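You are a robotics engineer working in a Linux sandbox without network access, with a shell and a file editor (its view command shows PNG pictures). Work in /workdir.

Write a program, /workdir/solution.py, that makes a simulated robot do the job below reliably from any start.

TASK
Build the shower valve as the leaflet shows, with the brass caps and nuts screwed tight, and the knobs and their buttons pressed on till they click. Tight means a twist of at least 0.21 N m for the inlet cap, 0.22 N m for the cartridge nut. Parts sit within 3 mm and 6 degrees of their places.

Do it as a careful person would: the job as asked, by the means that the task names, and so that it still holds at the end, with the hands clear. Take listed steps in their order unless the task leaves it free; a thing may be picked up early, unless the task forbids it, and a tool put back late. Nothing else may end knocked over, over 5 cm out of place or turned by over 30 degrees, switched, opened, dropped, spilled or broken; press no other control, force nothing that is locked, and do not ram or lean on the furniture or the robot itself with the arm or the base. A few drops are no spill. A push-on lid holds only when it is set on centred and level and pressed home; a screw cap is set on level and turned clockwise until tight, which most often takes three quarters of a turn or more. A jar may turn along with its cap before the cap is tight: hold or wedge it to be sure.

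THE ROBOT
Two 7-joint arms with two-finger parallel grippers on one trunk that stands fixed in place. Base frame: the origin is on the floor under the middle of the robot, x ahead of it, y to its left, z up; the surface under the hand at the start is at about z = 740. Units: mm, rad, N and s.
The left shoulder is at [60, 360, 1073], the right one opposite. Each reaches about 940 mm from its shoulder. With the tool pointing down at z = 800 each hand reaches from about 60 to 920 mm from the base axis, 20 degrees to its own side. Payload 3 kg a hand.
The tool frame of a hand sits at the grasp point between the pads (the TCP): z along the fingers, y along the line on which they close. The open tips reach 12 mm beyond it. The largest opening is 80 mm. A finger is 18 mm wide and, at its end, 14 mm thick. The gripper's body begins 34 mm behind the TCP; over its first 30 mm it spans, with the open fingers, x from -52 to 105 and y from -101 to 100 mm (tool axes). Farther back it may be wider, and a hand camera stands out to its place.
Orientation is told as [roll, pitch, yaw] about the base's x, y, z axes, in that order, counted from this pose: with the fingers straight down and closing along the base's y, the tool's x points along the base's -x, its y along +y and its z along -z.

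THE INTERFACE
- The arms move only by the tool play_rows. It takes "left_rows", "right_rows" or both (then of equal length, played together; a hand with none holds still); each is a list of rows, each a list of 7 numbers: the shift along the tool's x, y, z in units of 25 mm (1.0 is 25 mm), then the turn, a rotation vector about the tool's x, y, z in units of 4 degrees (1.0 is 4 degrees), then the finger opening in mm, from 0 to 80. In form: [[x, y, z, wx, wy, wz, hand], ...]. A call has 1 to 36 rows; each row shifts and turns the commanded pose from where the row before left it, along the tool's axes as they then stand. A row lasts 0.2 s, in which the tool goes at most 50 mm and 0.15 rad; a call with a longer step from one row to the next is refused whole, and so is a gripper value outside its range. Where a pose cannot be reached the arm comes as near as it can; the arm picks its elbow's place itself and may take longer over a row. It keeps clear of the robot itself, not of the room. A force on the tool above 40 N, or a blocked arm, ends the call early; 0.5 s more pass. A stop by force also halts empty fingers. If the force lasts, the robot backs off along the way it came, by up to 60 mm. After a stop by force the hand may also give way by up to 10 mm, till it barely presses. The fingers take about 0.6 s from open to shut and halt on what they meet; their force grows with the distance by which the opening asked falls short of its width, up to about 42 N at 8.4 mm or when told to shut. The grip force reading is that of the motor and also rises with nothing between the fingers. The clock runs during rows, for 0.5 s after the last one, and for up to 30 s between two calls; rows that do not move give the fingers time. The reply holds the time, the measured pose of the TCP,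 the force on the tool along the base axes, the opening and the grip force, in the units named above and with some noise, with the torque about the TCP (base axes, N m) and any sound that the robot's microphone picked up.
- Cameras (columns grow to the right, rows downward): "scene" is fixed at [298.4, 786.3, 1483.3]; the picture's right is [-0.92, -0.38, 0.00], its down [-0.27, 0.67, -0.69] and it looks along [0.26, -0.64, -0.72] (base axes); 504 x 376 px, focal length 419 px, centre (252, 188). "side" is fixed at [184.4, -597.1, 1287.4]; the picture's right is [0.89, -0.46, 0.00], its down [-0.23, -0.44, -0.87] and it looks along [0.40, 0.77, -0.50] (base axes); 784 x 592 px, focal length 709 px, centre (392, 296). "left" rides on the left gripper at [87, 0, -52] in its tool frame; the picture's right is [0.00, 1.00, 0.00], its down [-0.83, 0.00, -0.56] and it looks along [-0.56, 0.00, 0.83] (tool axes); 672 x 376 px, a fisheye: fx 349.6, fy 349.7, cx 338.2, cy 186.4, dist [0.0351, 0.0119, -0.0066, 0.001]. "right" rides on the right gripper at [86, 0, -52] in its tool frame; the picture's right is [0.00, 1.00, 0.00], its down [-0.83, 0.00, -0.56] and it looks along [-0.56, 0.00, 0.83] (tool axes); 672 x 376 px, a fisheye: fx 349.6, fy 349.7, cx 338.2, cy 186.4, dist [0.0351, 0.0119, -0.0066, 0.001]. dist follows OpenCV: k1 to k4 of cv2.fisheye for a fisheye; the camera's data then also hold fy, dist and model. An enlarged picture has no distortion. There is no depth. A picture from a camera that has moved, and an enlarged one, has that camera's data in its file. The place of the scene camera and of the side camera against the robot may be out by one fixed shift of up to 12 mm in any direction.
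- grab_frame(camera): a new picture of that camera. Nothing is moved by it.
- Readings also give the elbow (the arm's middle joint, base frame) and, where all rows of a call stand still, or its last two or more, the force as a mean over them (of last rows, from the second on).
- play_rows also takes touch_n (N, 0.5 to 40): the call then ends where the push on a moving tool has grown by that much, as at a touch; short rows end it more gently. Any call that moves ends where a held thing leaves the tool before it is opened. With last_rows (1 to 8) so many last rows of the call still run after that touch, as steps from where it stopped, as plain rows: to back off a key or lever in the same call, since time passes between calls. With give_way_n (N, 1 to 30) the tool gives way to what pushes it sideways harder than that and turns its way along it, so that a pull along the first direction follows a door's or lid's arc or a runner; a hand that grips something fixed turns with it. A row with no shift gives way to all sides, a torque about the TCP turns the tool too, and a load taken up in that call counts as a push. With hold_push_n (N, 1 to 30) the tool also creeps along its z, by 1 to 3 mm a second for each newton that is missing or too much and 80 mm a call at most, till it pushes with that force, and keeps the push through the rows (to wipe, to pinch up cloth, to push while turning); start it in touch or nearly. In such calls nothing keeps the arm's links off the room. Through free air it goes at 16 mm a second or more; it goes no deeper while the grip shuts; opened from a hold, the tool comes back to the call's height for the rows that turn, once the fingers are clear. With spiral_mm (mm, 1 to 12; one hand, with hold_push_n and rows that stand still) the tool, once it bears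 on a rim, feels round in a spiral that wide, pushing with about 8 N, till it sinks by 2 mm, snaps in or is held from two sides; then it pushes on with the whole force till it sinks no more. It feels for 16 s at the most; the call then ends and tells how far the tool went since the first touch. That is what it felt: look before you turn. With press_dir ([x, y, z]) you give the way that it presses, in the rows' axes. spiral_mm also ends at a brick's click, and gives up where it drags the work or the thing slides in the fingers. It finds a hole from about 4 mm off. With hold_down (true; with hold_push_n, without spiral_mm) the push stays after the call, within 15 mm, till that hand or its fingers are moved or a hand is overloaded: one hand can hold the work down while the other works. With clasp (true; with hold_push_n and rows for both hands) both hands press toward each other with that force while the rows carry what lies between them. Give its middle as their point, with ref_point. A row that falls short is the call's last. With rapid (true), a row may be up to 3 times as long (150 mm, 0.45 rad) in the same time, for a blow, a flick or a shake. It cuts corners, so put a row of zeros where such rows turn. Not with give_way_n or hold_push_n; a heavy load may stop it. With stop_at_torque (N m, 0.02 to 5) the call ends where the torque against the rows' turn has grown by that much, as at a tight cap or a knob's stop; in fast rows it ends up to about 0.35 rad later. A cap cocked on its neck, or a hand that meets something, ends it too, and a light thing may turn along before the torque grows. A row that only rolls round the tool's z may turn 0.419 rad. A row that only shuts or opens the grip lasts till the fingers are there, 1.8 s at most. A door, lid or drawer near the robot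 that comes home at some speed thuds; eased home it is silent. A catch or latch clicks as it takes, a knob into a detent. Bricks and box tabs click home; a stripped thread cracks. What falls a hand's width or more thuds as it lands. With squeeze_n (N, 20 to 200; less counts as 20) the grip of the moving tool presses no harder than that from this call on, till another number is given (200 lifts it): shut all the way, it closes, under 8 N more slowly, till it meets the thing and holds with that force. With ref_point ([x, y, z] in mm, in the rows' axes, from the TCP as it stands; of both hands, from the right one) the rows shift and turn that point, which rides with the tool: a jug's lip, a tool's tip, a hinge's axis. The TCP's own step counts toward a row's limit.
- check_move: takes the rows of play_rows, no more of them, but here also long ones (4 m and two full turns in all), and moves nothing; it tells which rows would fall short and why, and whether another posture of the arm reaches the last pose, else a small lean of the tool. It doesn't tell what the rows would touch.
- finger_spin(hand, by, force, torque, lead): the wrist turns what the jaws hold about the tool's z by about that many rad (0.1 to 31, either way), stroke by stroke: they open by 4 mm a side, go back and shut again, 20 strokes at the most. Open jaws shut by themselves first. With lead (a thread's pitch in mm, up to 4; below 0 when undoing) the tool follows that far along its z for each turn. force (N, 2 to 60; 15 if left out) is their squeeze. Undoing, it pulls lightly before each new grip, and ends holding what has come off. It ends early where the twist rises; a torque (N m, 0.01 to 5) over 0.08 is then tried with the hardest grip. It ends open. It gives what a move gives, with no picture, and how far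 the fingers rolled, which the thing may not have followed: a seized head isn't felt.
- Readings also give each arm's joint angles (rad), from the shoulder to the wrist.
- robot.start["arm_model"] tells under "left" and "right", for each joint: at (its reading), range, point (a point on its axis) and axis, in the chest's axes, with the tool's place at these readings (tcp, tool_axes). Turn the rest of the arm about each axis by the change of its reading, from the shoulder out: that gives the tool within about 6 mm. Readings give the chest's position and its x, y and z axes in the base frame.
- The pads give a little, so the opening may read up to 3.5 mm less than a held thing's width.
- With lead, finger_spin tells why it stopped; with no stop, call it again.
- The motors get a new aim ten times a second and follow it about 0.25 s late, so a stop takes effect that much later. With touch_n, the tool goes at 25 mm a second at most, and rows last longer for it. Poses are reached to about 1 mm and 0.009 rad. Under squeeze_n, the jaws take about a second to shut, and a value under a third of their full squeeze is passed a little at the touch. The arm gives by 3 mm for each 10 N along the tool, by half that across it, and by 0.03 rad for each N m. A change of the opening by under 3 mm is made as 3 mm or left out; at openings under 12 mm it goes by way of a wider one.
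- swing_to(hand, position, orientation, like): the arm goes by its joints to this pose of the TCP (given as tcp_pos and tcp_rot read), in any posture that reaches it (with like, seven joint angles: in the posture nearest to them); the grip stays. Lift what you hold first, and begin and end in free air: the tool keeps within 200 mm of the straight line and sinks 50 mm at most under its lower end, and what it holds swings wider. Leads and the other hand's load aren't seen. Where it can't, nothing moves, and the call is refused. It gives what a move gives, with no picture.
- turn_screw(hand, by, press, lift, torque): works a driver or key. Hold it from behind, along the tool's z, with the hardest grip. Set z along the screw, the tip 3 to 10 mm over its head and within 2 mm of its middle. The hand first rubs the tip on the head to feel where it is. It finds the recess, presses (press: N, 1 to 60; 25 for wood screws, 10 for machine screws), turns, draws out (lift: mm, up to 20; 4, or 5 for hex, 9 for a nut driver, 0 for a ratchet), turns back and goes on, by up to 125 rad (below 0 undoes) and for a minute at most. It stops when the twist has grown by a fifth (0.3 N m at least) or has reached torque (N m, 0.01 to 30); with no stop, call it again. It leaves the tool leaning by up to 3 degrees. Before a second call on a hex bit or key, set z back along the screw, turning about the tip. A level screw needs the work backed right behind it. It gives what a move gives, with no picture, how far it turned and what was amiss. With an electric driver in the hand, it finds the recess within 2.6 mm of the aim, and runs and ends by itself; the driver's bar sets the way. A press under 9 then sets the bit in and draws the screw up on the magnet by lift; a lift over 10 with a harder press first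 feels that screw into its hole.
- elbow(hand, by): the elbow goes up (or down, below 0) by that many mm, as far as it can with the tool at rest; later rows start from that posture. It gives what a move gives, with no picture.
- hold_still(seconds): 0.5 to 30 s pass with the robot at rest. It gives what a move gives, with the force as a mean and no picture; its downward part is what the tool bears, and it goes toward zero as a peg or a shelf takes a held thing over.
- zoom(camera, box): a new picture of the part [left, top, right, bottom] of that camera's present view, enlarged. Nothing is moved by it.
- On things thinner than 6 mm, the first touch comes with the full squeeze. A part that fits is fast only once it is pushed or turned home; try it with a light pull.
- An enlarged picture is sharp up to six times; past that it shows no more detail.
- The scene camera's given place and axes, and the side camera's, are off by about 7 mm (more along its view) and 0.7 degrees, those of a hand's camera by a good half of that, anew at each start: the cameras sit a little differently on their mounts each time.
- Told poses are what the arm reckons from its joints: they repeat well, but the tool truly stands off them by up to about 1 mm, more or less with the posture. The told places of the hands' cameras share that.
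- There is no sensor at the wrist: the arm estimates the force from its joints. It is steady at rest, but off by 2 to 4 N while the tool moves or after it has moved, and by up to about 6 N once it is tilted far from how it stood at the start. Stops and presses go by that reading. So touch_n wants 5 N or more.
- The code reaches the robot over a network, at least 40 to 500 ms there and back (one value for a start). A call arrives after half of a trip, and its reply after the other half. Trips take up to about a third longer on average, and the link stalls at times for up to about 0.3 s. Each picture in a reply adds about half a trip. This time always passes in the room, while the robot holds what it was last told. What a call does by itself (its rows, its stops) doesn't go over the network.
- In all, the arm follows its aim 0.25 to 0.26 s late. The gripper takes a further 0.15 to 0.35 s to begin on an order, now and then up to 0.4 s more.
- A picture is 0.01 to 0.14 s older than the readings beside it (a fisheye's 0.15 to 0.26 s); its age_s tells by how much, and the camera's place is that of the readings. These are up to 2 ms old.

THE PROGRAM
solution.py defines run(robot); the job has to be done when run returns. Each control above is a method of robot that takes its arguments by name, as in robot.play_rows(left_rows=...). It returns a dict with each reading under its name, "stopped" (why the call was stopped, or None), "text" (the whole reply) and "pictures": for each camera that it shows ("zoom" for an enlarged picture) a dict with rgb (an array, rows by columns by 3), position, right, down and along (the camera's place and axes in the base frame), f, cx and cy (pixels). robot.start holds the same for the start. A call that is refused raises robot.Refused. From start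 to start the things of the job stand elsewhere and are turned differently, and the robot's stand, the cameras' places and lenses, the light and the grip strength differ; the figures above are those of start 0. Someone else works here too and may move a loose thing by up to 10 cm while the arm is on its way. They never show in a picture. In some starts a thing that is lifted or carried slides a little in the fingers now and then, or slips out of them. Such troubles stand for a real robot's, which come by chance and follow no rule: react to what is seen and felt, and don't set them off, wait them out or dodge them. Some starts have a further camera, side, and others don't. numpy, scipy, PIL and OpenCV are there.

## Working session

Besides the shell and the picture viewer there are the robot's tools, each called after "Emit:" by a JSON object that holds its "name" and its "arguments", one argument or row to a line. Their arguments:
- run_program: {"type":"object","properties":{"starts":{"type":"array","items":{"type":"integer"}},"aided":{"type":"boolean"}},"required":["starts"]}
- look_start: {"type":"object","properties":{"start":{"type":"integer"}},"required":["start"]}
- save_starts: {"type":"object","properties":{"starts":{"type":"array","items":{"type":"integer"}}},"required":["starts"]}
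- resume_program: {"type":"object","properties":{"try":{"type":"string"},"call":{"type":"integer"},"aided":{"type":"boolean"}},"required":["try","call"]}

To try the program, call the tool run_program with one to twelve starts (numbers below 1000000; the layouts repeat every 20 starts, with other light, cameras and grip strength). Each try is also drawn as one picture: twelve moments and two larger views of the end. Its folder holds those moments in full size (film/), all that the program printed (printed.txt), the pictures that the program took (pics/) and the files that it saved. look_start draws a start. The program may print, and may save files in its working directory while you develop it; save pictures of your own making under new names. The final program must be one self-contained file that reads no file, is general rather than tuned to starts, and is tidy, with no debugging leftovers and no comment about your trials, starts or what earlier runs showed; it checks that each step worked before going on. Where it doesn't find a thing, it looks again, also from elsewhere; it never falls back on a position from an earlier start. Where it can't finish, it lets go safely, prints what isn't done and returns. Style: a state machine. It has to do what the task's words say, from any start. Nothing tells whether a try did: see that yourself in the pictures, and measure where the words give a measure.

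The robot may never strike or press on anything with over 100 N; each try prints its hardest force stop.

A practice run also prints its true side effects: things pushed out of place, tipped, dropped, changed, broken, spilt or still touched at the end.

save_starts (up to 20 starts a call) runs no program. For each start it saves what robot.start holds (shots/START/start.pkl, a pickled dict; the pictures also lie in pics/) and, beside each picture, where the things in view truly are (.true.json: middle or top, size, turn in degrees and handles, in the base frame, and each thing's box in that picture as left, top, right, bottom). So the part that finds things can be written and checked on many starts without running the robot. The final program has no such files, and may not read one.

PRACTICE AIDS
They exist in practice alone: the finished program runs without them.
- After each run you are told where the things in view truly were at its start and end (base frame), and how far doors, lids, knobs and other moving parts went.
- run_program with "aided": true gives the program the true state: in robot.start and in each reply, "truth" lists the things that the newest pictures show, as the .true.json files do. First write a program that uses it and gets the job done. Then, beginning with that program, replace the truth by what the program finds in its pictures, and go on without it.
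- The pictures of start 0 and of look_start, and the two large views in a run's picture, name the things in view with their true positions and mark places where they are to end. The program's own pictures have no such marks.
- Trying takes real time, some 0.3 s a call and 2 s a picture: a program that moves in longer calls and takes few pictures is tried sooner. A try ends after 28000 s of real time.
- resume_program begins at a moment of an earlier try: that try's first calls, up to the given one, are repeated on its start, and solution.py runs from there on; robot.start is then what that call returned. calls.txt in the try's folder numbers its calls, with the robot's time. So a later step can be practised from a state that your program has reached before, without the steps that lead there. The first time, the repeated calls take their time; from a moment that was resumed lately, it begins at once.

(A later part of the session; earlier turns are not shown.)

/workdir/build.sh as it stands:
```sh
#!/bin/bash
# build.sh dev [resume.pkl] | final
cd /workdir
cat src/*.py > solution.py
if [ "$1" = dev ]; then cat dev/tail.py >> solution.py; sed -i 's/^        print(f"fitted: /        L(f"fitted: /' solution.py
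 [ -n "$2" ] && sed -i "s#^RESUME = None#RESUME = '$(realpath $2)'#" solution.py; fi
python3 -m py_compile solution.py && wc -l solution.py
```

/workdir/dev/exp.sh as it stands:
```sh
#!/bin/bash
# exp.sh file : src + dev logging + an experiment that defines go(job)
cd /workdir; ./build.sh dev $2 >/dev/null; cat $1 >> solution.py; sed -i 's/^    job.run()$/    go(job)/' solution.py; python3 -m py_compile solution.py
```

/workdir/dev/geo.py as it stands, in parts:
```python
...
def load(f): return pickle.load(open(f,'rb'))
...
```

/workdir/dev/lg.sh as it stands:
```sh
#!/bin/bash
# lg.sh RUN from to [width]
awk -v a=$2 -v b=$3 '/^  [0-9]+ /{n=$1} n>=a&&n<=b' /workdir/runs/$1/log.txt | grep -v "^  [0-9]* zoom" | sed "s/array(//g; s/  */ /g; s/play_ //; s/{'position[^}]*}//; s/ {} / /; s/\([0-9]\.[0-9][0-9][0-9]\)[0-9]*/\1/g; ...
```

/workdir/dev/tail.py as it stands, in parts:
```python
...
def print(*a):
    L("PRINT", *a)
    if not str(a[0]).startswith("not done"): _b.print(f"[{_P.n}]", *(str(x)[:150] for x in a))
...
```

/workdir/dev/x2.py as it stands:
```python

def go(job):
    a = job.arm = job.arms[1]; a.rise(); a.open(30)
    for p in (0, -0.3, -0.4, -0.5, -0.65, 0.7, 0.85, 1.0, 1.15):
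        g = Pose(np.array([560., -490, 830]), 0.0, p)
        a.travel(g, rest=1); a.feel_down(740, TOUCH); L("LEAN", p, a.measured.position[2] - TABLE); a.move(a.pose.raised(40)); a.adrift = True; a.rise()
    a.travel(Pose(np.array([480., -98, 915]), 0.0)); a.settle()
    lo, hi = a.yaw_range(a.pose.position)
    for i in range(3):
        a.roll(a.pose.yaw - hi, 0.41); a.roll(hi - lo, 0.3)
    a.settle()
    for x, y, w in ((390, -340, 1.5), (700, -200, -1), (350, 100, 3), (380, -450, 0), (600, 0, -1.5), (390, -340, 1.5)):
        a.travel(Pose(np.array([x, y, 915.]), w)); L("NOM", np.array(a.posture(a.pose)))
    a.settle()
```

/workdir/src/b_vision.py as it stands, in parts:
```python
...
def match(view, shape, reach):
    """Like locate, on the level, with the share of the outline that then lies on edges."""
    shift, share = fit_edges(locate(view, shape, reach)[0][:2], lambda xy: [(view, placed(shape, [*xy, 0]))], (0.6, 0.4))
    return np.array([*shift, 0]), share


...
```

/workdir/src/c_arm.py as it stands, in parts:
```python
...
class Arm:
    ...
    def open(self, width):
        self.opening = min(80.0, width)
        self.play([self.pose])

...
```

Emit:
{"name": "run_program", "arguments": {
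  "starts": [1],
  "aided": true
}}

```text
start 1: the program crashed; ended at 59 s after 25 calls; force stops 0; side effects: none; picture: runs/031_start1/film.png
truly, at the start (base frame, mm): check valve middle [552.0, 359.0, 750.0], turned -109.0 degrees; gauze strainer middle [419.0, 411.0, 747.0], turned 30.0 degrees; check valve middle [417.0, -254.0, 750.0], turned 114.0 degrees; gauze strainer middle [582.0, -144.0, 747.0], turned -61.0 degrees; thermostat cartridge middle [634.0, -177.0, 772.0], turned 103.0 degrees; chrome sleeve middle [427.0, 205.0, 760.0], turned 53.0 degrees; flow cartridge middle [624.0, 37.0, 772.0], turned 92.0 degrees; chrome sleeve middle [469.0, -358.0, 760.0], turned -172.0 degrees; trim plate middle [615.0, 200.0, 754.0], turned -90.0 degrees; stop ring middle [346.0, -245.0, 745.0], turned -19.0 degrees; inlet cap middle [358.0, 130.0, 753.0], turned 93.0 degrees; inlet cap middle [355.0, -57.0, 753.0], turned -169.0 degrees; cartridge nut middle [340.0, 0.0, 748.0], turned 6.0 degrees; black knob middle [526.0, 163.0, 753.0], turned -6.0 degrees; red knob button middle [347.0, -322.0, 748.0], turned -130.0 degrees; cartridge nut middle [578.0, -212.0, 748.0], turned -107.0 degrees
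truly, at the end (base frame, mm): check valve middle [552.0, 359.0, 750.0], turned -109.0 degrees; gauze strainer middle [419.0, 411.0, 747.0], turned 30.0 degrees; check valve middle [417.0, -254.0, 750.0], turned 114.0 degrees; gauze strainer middle [582.0, -144.0, 747.0], turned -61.0 degrees; thermostat cartridge middle [634.0, -177.0, 772.0], turned 103.0 degrees; chrome sleeve middle [427.0, 205.0, 760.0], turned 53.0 degrees; flow cartridge middle [624.0, 37.0, 772.0], turned 92.0 degrees; chrome sleeve middle [469.0, -358.0, 760.0], turned -172.0 degrees; trim plate middle [615.0, 200.0, 754.0], turned -90.0 degrees; stop ring middle [346.0, -245.0, 745.0], turned -19.0 degrees; inlet cap middle [358.0, 130.0, 753.0], turned 93.0 degrees; inlet cap middle [355.0, -57.0, 753.0], turned -169.0 degrees; cartridge nut middle [340.0, 0.0, 748.0], turned 6.0 degrees; black knob middle [526.0, 163.0, 753.0], turned -6.0 degrees; red knob button middle [347.0, -322.0, 748.0], turned -130.0 degrees; cartridge nut middle [578.0, -212.0, 748.0], turned -107.0 degrees
Traceback (most recent call last):
  File "solution.py", line 1310, in run
    go(job)
    ~~^^^^^
  File "solution.py", line 1317, in go
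    a.travel(g, rest=1); a.feel_down(740, TOUCH); L("LEAN", p, a.measured.position[2] - TABLE); a.move(a.pose.raised(40)); a.adrift = True; a.rise()
                         ~~~~~~~~~~~^^^^^^^^^^^^
  File "solution.py", line 579, in feel_down
    raise Setback(f"the {self.side} arm was stopped: {stop}")
<run_path>.Setback: the right arm was stopped: out of reach
```

```bash
cd /workdir && dev/lg.sh 031_start1 0 30 330 | sed 's/Tz=[^ ]* w=[^ ]* g=[^ ]*//'
```

```text
 1 r n=1 p=[512.3,-101.3,1034.3] r=[0.0,0.0,0.0] F=[0.1,0.0,0.0]  q=[0.4,-0.0,0.1,2.2,0.0,1.0,0.5] 
 2 swing r n=0  p=[512.3,-101.3,1034.2] r=[0.0,0.0,0.0] F=[0.0,0.0,0.0]  q=[0.4,-0.0,0.1,2.2,0.0,1.0,0.5] 
 3 r n=1 p=[512.3,-101.3,1034.2] r=[0.0,0.0,0.0] F=[0.0,0.0,0.0]  q=[0.4,-0.0,0.1,2.2,0.0,1.0,0.5] 
 4 r n=14 p=[560.1,-490.4,830.6] r=[0.0,0.0,0.0] F=[2.6,0.3,-1.3]  q=[0.1,0.4,-0.3,2.3,0.2,0.5,-0.4] 
 5 r n=35 {touch_n: 7.0} p=[559.8,-490.3,752.3] r=[0.0,0.0,0.0] F=[1.6,-0.2,-2.4]  q=[-0.0,0.6,-0.2,2.3,0.3,0.3,-0.5] row 33 (right hand): TOUCH 
LEAN 0 12.299
 6 r n=1 p=[560.3,-489.9,792.3] r=[0.0,-0.002,0.002] F=[0.9,-1.8,-0.7]  q=[0.0,0.5,-0.3,2.3,0.3,0.4,-0.5] 
 7 r n=5 p=[560.0,-490.9,914.2] r=[0.0,0.0,0.0] F=[2.1,1.0,-1.2]  q=[0.1,0.2,-0.4,2.3,0.1,0.7,-0.3] 
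 8 swing r n=0  p=[560.4,-489.5,915.1] r=[0.0,0.0,0.0] F=[1.4,0.1,-1.6]  q=[-0.2,0.1,-0.0,2.3,0.0,0.7,-0.3] 
 9 r n=7 p=[559.9,-490.5,829.7] r=[0.002,-0.3,0.002] F=[0.5,-0.8,-2.1]  q=[-0.4,0.3,0.2,2.5,0.4,0.0,-0.7] 
 10 r n=35 {touch_n: 7.0} p=[559.4,-490.6,754.5] r=[0.002,-0.3,0.002] F=[-0.2,-1.1,0.1]  q=[-0.5,0.6,0.3,2.4,0.4,-0.1,-0.7] row 31 (right hand): TOUCH 
LEAN -0.3 14.5
 11 r n=1 p=[558.0,-490.0,793.9] r=[0.002,-0.3,0.0] F=[0.3,-0.9,-1.4]  q=[-0.4,0.4,0.2,2.5,0.4,-0.1,-0.7] 
 12 r n=5 p=[559.3,-490.2,914.2] r=[0.002,-0.3,0.002] F=[1.6,-1.6,-0.7]  q=[-0.3,0.1,0.0,2.5,0.3,0.2,-0.5] 
 13 swing r n=0  p=[560.0,-490.0,914.8] r=[0.002,-0.3,0.002] F=[1.0,-1.2,-0.1]  q=[-0.3,0.1,0.0,2.5,0.3,0.2,-0.5] 
 14 r n=6 p=[559.9,-490.6,829.4] r=[0.0,-0.396,0.002] F=[0.8,-1.5,0.5]  q=[-0.6,0.4,0.4,2.5,0.9,-0.1,-1.1] 
 15 r n=35 {touch_n: 7.0} p=[560.2,-489.9,755.0] r=[0.0,-0.396,0.003] F=[-0.5,-0.2,1.0]  q=[-0.7,0.7,0.6,2.4,0.8,-0.3,-1.1] row 32 (right hand): TOUCH 
LEAN -0.4 15.0
 16 r n=1 p=[560.0,-490.2,794.3] r=[0.0,-0.396,0.002] F=[1.3,-1.9,-1.6]  q=[-0.7,0.5,0.5,2.4,0.8,-0.2,-1.1] 
 17 r n=5 p=[559.8,-489.6,914.5] r=[0.0,-0.396,0.003] F=[1.9,0.2,-1.2]  q=[-0.3,0.1,0.1,2.6,0.6,0.1,-0.7] 
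 18 swing r n=0  p=[559.9,-490.2,915.0] r=[0.0,-0.396,0.002] F=[1.6,-0.4,-0.7]  q=[-0.6,0.1,0.4,2.6,0.5,0.1,-0.7] 
 19 r n=6 p=[559.9,-490.1,830.1] r=[-0.002,-0.501,0.003] F=[0.5,-0.8,-0.2]  q=[-1.0,0.6,0.9,2.5,0.9,-0.4,-1.3] 
 20 r n=35 {touch_n: 7.0} p=[560.9,-489.6,755.1] r=[-0.002,-0.501,0.003] F=[0.2,-0.8,1.1]  q=[-1.0,0.8,0.8,2.4,0.7,-0.5,-1.2] row 31 (right hand): TOUCH 
LEAN -0.5 15.100
 21 r n=1 p=[560.8,-490.8,793.9] r=[0.0,-0.499,0.0] F=[-0.4,-1.4,-0.4]  q=[-1.0,0.7,0.8,2.5,0.8,-0.4,-1.2] 
 22 r n=5 p=[560.8,-490.0,914.8] r=[0.0,-0.501,0.0] F=[2.2,-1.6,-1.4]  q=[-0.9,0.1,0.7,2.5,0.9,-0.0,-1.1] 
 23 swing r n=0  p=[560.1,-490.0,914.8] r=[-0.002,-0.501,0.002] F=[1.6,-1.6,-1.0]  q=[-0.9,0.1,0.7,2.6,0.9,-0.0,-1.1] 
 24 r n=6 p=[559.8,-489.8,830.3] r=[0.004,-0.649,-0.005] F=[1.8,-2.0,1.6]  q=[-1.2,0.7,1.0,2.6,0.5,-0.6,-1.0] 
 25 r n=35 {touch_n: 7.0} p=[560.2,-490.2,805.2] r=[0.004,-0.649,-0.005] F=[-0.3,-2.5,0.6]  q=[-0.9,0.6,0.6,2.6,0.0,-0.6,-0.5] [right hand out of reach,approached as far as the arm can: row 11 (row 11: joint 6 at its end (1 is at the shoulder); short by 3.0 mm and 0.0 rad)]
```

```bash
cd /workdir && sed -i 's/for p in (0, -0.3.*/for p in (-0.55, -0.65, -0.75, -0.9, 0.7, 0.85, 1.0, 1.15):/; s/np.array(\[560., -490, 830\]), 0.0, p/np.array([610., -510, 840]), 1.3, p/' dev/x2.py && dev/exp.sh dev/x2.py
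```

```text
(no output)
```

Emit:
{"name": "run_program", "arguments": {
  "starts": [1],
  "aided": true
}}

```text
start 1: the program ran to its end; ended at 164 s after 59 calls; force stops 0; side effects: none; picture: runs/032_start1/film.png
truly, at the start (base frame, mm): check valve middle [552.0, 359.0, 750.0], turned -109.0 degrees; gauze strainer middle [419.0, 411.0, 747.0], turned 30.0 degrees; check valve middle [417.0, -254.0, 750.0], turned 114.0 degrees; gauze strainer middle [582.0, -144.0, 747.0], turned -61.0 degrees; thermostat cartridge middle [634.0, -177.0, 772.0], turned 103.0 degrees; chrome sleeve middle [427.0, 205.0, 760.0], turned 53.0 degrees; flow cartridge middle [624.0, 37.0, 772.0], turned 92.0 degrees; chrome sleeve middle [469.0, -358.0, 760.0], turned -172.0 degrees; trim plate middle [615.0, 200.0, 754.0], turned -90.0 degrees; stop ring middle [346.0, -245.0, 745.0], turned -19.0 degrees; inlet cap middle [358.0, 130.0, 753.0], turned 93.0 degrees; inlet cap middle [355.0, -57.0, 753.0], turned -169.0 degrees; cartridge nut middle [340.0, 0.0, 748.0], turned 6.0 degrees; black knob middle [526.0, 163.0, 753.0], turned -6.0 degrees; red knob button middle [347.0, -322.0, 748.0], turned -130.0 degrees; cartridge nut middle [578.0, -212.0, 748.0], turned -107.0 degrees
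truly, at the end (base frame, mm): check valve middle [552.0, 359.0, 750.0], turned -109.0 degrees; gauze strainer middle [419.0, 411.0, 747.0], turned 30.0 degrees; check valve middle [417.0, -254.0, 750.0], turned 114.0 degrees; gauze strainer middle [582.0, -144.0, 747.0], turned -61.0 degrees; thermostat cartridge middle [634.0, -177.0, 772.0], turned 103.0 degrees; chrome sleeve middle [427.0, 205.0, 760.0], turned 53.0 degrees; flow cartridge middle [624.0, 37.0, 772.0], turned 92.0 degrees; chrome sleeve middle [469.0, -358.0, 760.0], turned -172.0 degrees; trim plate middle [615.0, 200.0, 754.0], turned -90.0 degrees; stop ring middle [346.0, -245.0, 745.0], turned -19.0 degrees; inlet cap middle [358.0, 130.0, 753.0], turned 93.0 degrees; inlet cap middle [355.0, -57.0, 753.0], turned -169.0 degrees; cartridge nut middle [340.0, 0.0, 748.0], turned 6.0 degrees; black knob middle [526.0, 163.0, 753.0], turned -6.0 degrees; red knob button middle [347.0, -322.0, 748.0], turned -130.0 degrees; cartridge nut middle [578.0, -212.0, 748.0], turned -107.0 degrees
fitted 0 calls 59 clock 164.1
```

```bash
cd /workdir && dev/lg.sh 032_start1 0 90 330 | sed 's/Tz=[^ ]* w=[^ ]* g=[^ ]*//; s/F=[^ ]*//; s/ r=[^ ]*//' | awk '/touch_n|LEAN|NOM/ || $1>42' | cut -c1-200
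```

```text
 5 r n=35 {touch_n: 7.0} p=[609.7,-511.1,755.3]   q=[-0.0,0.7,-0.3,2.0,1.1,0.9,-2.5] row 32 (right hand): TOUCH 
LEAN -0.55 15.299
 10 r n=35 {touch_n: 7.0} p=[609.6,-509.0,758.9]   q=[-0.7,0.7,0.3,2.0,0.7,0.7,-2.3] row 30 (right hand): TOUCH 
LEAN -0.65 18.899
 15 r n=35 {touch_n: 7.0} p=[610.6,-509.0,768.6]   q=[-0.7,0.7,0.3,2.0,0.8,0.8,-2.4] row 27 (right hand): TOUCH 
LEAN -0.75 28.600
 20 r n=35 {touch_n: 7.0} p=[610.4,-509.6,783.9]   q=[-0.8,0.7,0.3,1.9,0.8,1.0,-2.4] row 22 (right hand): TOUCH 
LEAN -0.9 43.899
 25 r n=35 {touch_n: 7.0} p=[610.0,-511.4,755.4]   q=[-0.2,0.7,0.1,1.9,-1.0,0.9,-0.6] row 32 (right hand): TOUCH 
LEAN 0.7 15.399
 30 r n=35 {touch_n: 7.0} p=[609.8,-511.6,755.1]   q=[0.5,0.9,-0.6,1.9,-0.6,0.8,-0.8] row 32 (right hand): TOUCH 
LEAN 0.85 15.100
 35 r n=35 {touch_n: 7.0} p=[610.1,-508.7,759.5]   q=[0.5,0.9,-0.5,1.9,-0.7,0.9,-0.7] row 31 (right hand): TOUCH 
LEAN 1.0 19.5
 40 r n=35 {touch_n: 7.0} p=[609.6,-511.1,769.0]   q=[0.5,0.9,-0.5,1.8,-0.7,1.1,-0.7] row 27 (right hand): TOUCH 
LEAN 1.15 29.0
 43 swing r n=0  p=[610.4,-509.3,914.8]   q=[0.7,0.7,-0.8,2.0,-0.7,1.2,-0.8] 
 44 r n=16 p=[480.3,-98.2,915.3]   q=[1.0,0.1,-0.5,2.4,0.1,0.6,0.5] 
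 45 swing r n=0  p=[480.0,-98.2,914.8]   q=[0.5,0.1,0.0,2.4,-0.0,0.6,0.6] 
 46 r n=10 p=[479.8,-98.4,914.8]   q=[0.3,0.1,0.3,2.4,-0.0,0.6,-3.3] 
 47 r n=17 p=[479.6,-97.9,914.8]   q=[0.5,0.1,0.0,2.4,-0.0,0.6,1.7] 
 48 r n=13 p=[480.6,-98.3,914.5]   q=[0.2,0.1,0.3,2.4,-0.1,0.6,-3.3] 
 49 r n=17 p=[479.6,-98.2,914.8]   q=[0.5,0.1,0.1,2.4,-0.0,0.6,1.7] 
 50 r n=13 p=[480.0,-97.8,915.0]   q=[0.2,0.1,0.4,2.4,-0.1,0.6,-3.2] 
 51 r n=17 p=[479.9,-98.2,914.9]   q=[0.4,0.1,0.1,2.4,-0.0,0.6,1.7] 
 52 swing r n=0  p=[480.1,-98.4,915.0]   q=[0.4,0.1,0.1,2.4,-0.0,0.6,1.7] 
 53 r n=24 p=[390.3,-340.2,915.3]   q=[0.3,-0.4,-0.3,2.9,-0.2,0.6,-1.3] 
NOM [ 0.06 -0.37 0. 2.93 0. 0.58 -1.44]
 54 r n=22 p=[700.2,-199.9,915.0]   q=[0.5,0.5,-0.3,1.8,0.2,0.9,1.1] 
NOM [0.24 0.51 0. 1.77 0. 0.86 1.24]
 55 r n=34 p=[351.1,100.1,915.2]   q=[0.6,0.2,0.4,2.2,-0.1,0.7,-1.9] 
NOM [ 1.01 0.21 0. 2.24 0. 0.69 -1.99]
 56 r n=26 p=[379.8,-450.3,915.2]   q=[-0.3,-0.4,0.0,2.9,0.0,0.6,-0.3] 
NOM [-0.27 -0.36 0. 2.92 0. 0.58 -0.27]
 57 r n=15 p=[601.5,-1.5,915.0]   q=[0.6,0.5,-0.0,1.8,0.0,0.8,2.1] 
NOM [0.59 0.48 0. 1.82 0. 0.84 2.09]
 58 r n=26 p=[390.5,-340.7,915.0]   q=[0.3,-0.4,-0.2,2.9,-0.2,0.6,-1.3] 
NOM [ 0.06 -0.37 0. 2.93 0. 0.58 -1.44]
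 59 swing r n=0  p=[389.8,-340.9,915.3]   q=[0.1,-0.4,-0.0,2.9,-0.0,0.6,-1.4] 
```

```bash
cd /workdir && cat > dev/slides.py <<'E'
import sys,re,glob
for run in sys.argv[1:]:
    out=[];last=None;st=''
    for l in open(run+'/log.txt'):
        if re.match('[A-Z_]+ \d+ call',l): st=l.split()[0]
        m=re.match(r'    held (.*?) (None|-?[\d.e-]+) truth-exp (.*)',l)
        if m:
            v=None if m[2]=='None' else float(m[2])
            if st=='PICK': last=v
            else:
                d=None if v is None or last is None else v-last
                out.append('%s:%s'%(m[1].split()[-1][:5],'None' if d is None else '%.2f'%d)+(' '+m[3].replace('array','').replace(' ','') if d is None or abs(d)>.5 else ''))
    print(run[5:],' '.join(out))
E
python3 dev/slides.py runs/030_start{3,6,7,8} 2>/dev/null; grep -c spiral runs/030_start{3,6,7,8}/log.txt; grep -h "heard" runs/030_start{3,6,7,8}/log.txt | grep -o "heard: [a-z, ]*" | sort | uniq -c; python3 -c "
import pickle,glob
for f in sorted(glob.glob('runs/030_start8/z*.pkl'))[-3:]:
  print([t for t in pickle.load(open(f,'rb'))['truth'] if 'nut' in t['name']][-1:])"
```

```text
030_start3 valve:0.06 valve:-0.00 strai:0.01 strai:0.01 cap:0.00 cap:0.07 cartr:0.06 cartr:-0.00 nut:0.07 nut:0.00 sleev:0.00 sleev:0.00 plate:-0.06 ring:-0.00 knob:0.04 knob:0.00 butto:-0.00 butto:0.03
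030_start6 valve:0.06 valve:0.03 strai:-0.06 strai:-0.00 cap:0.06 cap:-0.06 cartr:-0.00 cartr:-0.00 nut:0.01 nut:-0.06 sleev:0.00 sleev:0.00 plate:0.20 ring:-0.00 knob:-0.00 knob:0.00 butto:0.00 butto:-0.00
030_start7 valve:0.06 valve:0.06 strai:0.06 strai:-0.00 cap:-0.00 cap:-0.03 cartr:-0.00 cartr:-0.00 nut:0.00 nut:0.00 sleev:0.06 sleev:-0.06 plate:0.11 ring:-0.03 knob:-0.06 knob:-0.00 butto:0.00 butto:0.00
030_start8 valve:0.01 valve:0.00 strai:0.00 strai:-0.06 cap:-0.00 cap:0.01 cartr:-0.00 cartr:0.01 nut:-0.00 nut:0.01 nut:0.06 nut:-0.03 nut:0.06 nut:0.00 nut:0.00 nut:-5.20 (([-2.73,-1.39,-2.8]),180,-110.0,[905.0,922.0]) nut:-1.94 (([-2.6,-1.45,-0.3]),180,-110.0,[909.0,926.0]) nut:-1.24 (([-1.96,-1.31,0.2]),180,-110.0,[908.0,925.0])
runs/030_start3/log.txt:2
runs/030_start6/log.txt:1
runs/030_start7/log.txt:0
runs/030_start8/log.txt:2
     12 heard: snap
      2 heard: thud
[{'name': 'cartridge nut', 'centre': [580.0, -14.0, 794.0], 'size': [38.0, 38.0, 17.0], 'yaw': 123.0, 'tilt': 0, 'foot_top_z': [786.0, 803.0]}]
[{'name': 'cartridge nut', 'centre': [580.0, -14.0, 794.0], 'size': [38.0, 38.0, 17.0], 'yaw': 123.0, 'tilt': 0, 'foot_top_z': [786.0, 803.0]}]
[{'name': 'cartridge nut', 'centre': [580.0, -14.0, 794.0], 'size': [38.0, 38.0, 17.0], 'yaw': 123.0, 'tilt': 0, 'foot_top_z': [786.0, 803.0]}]
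```

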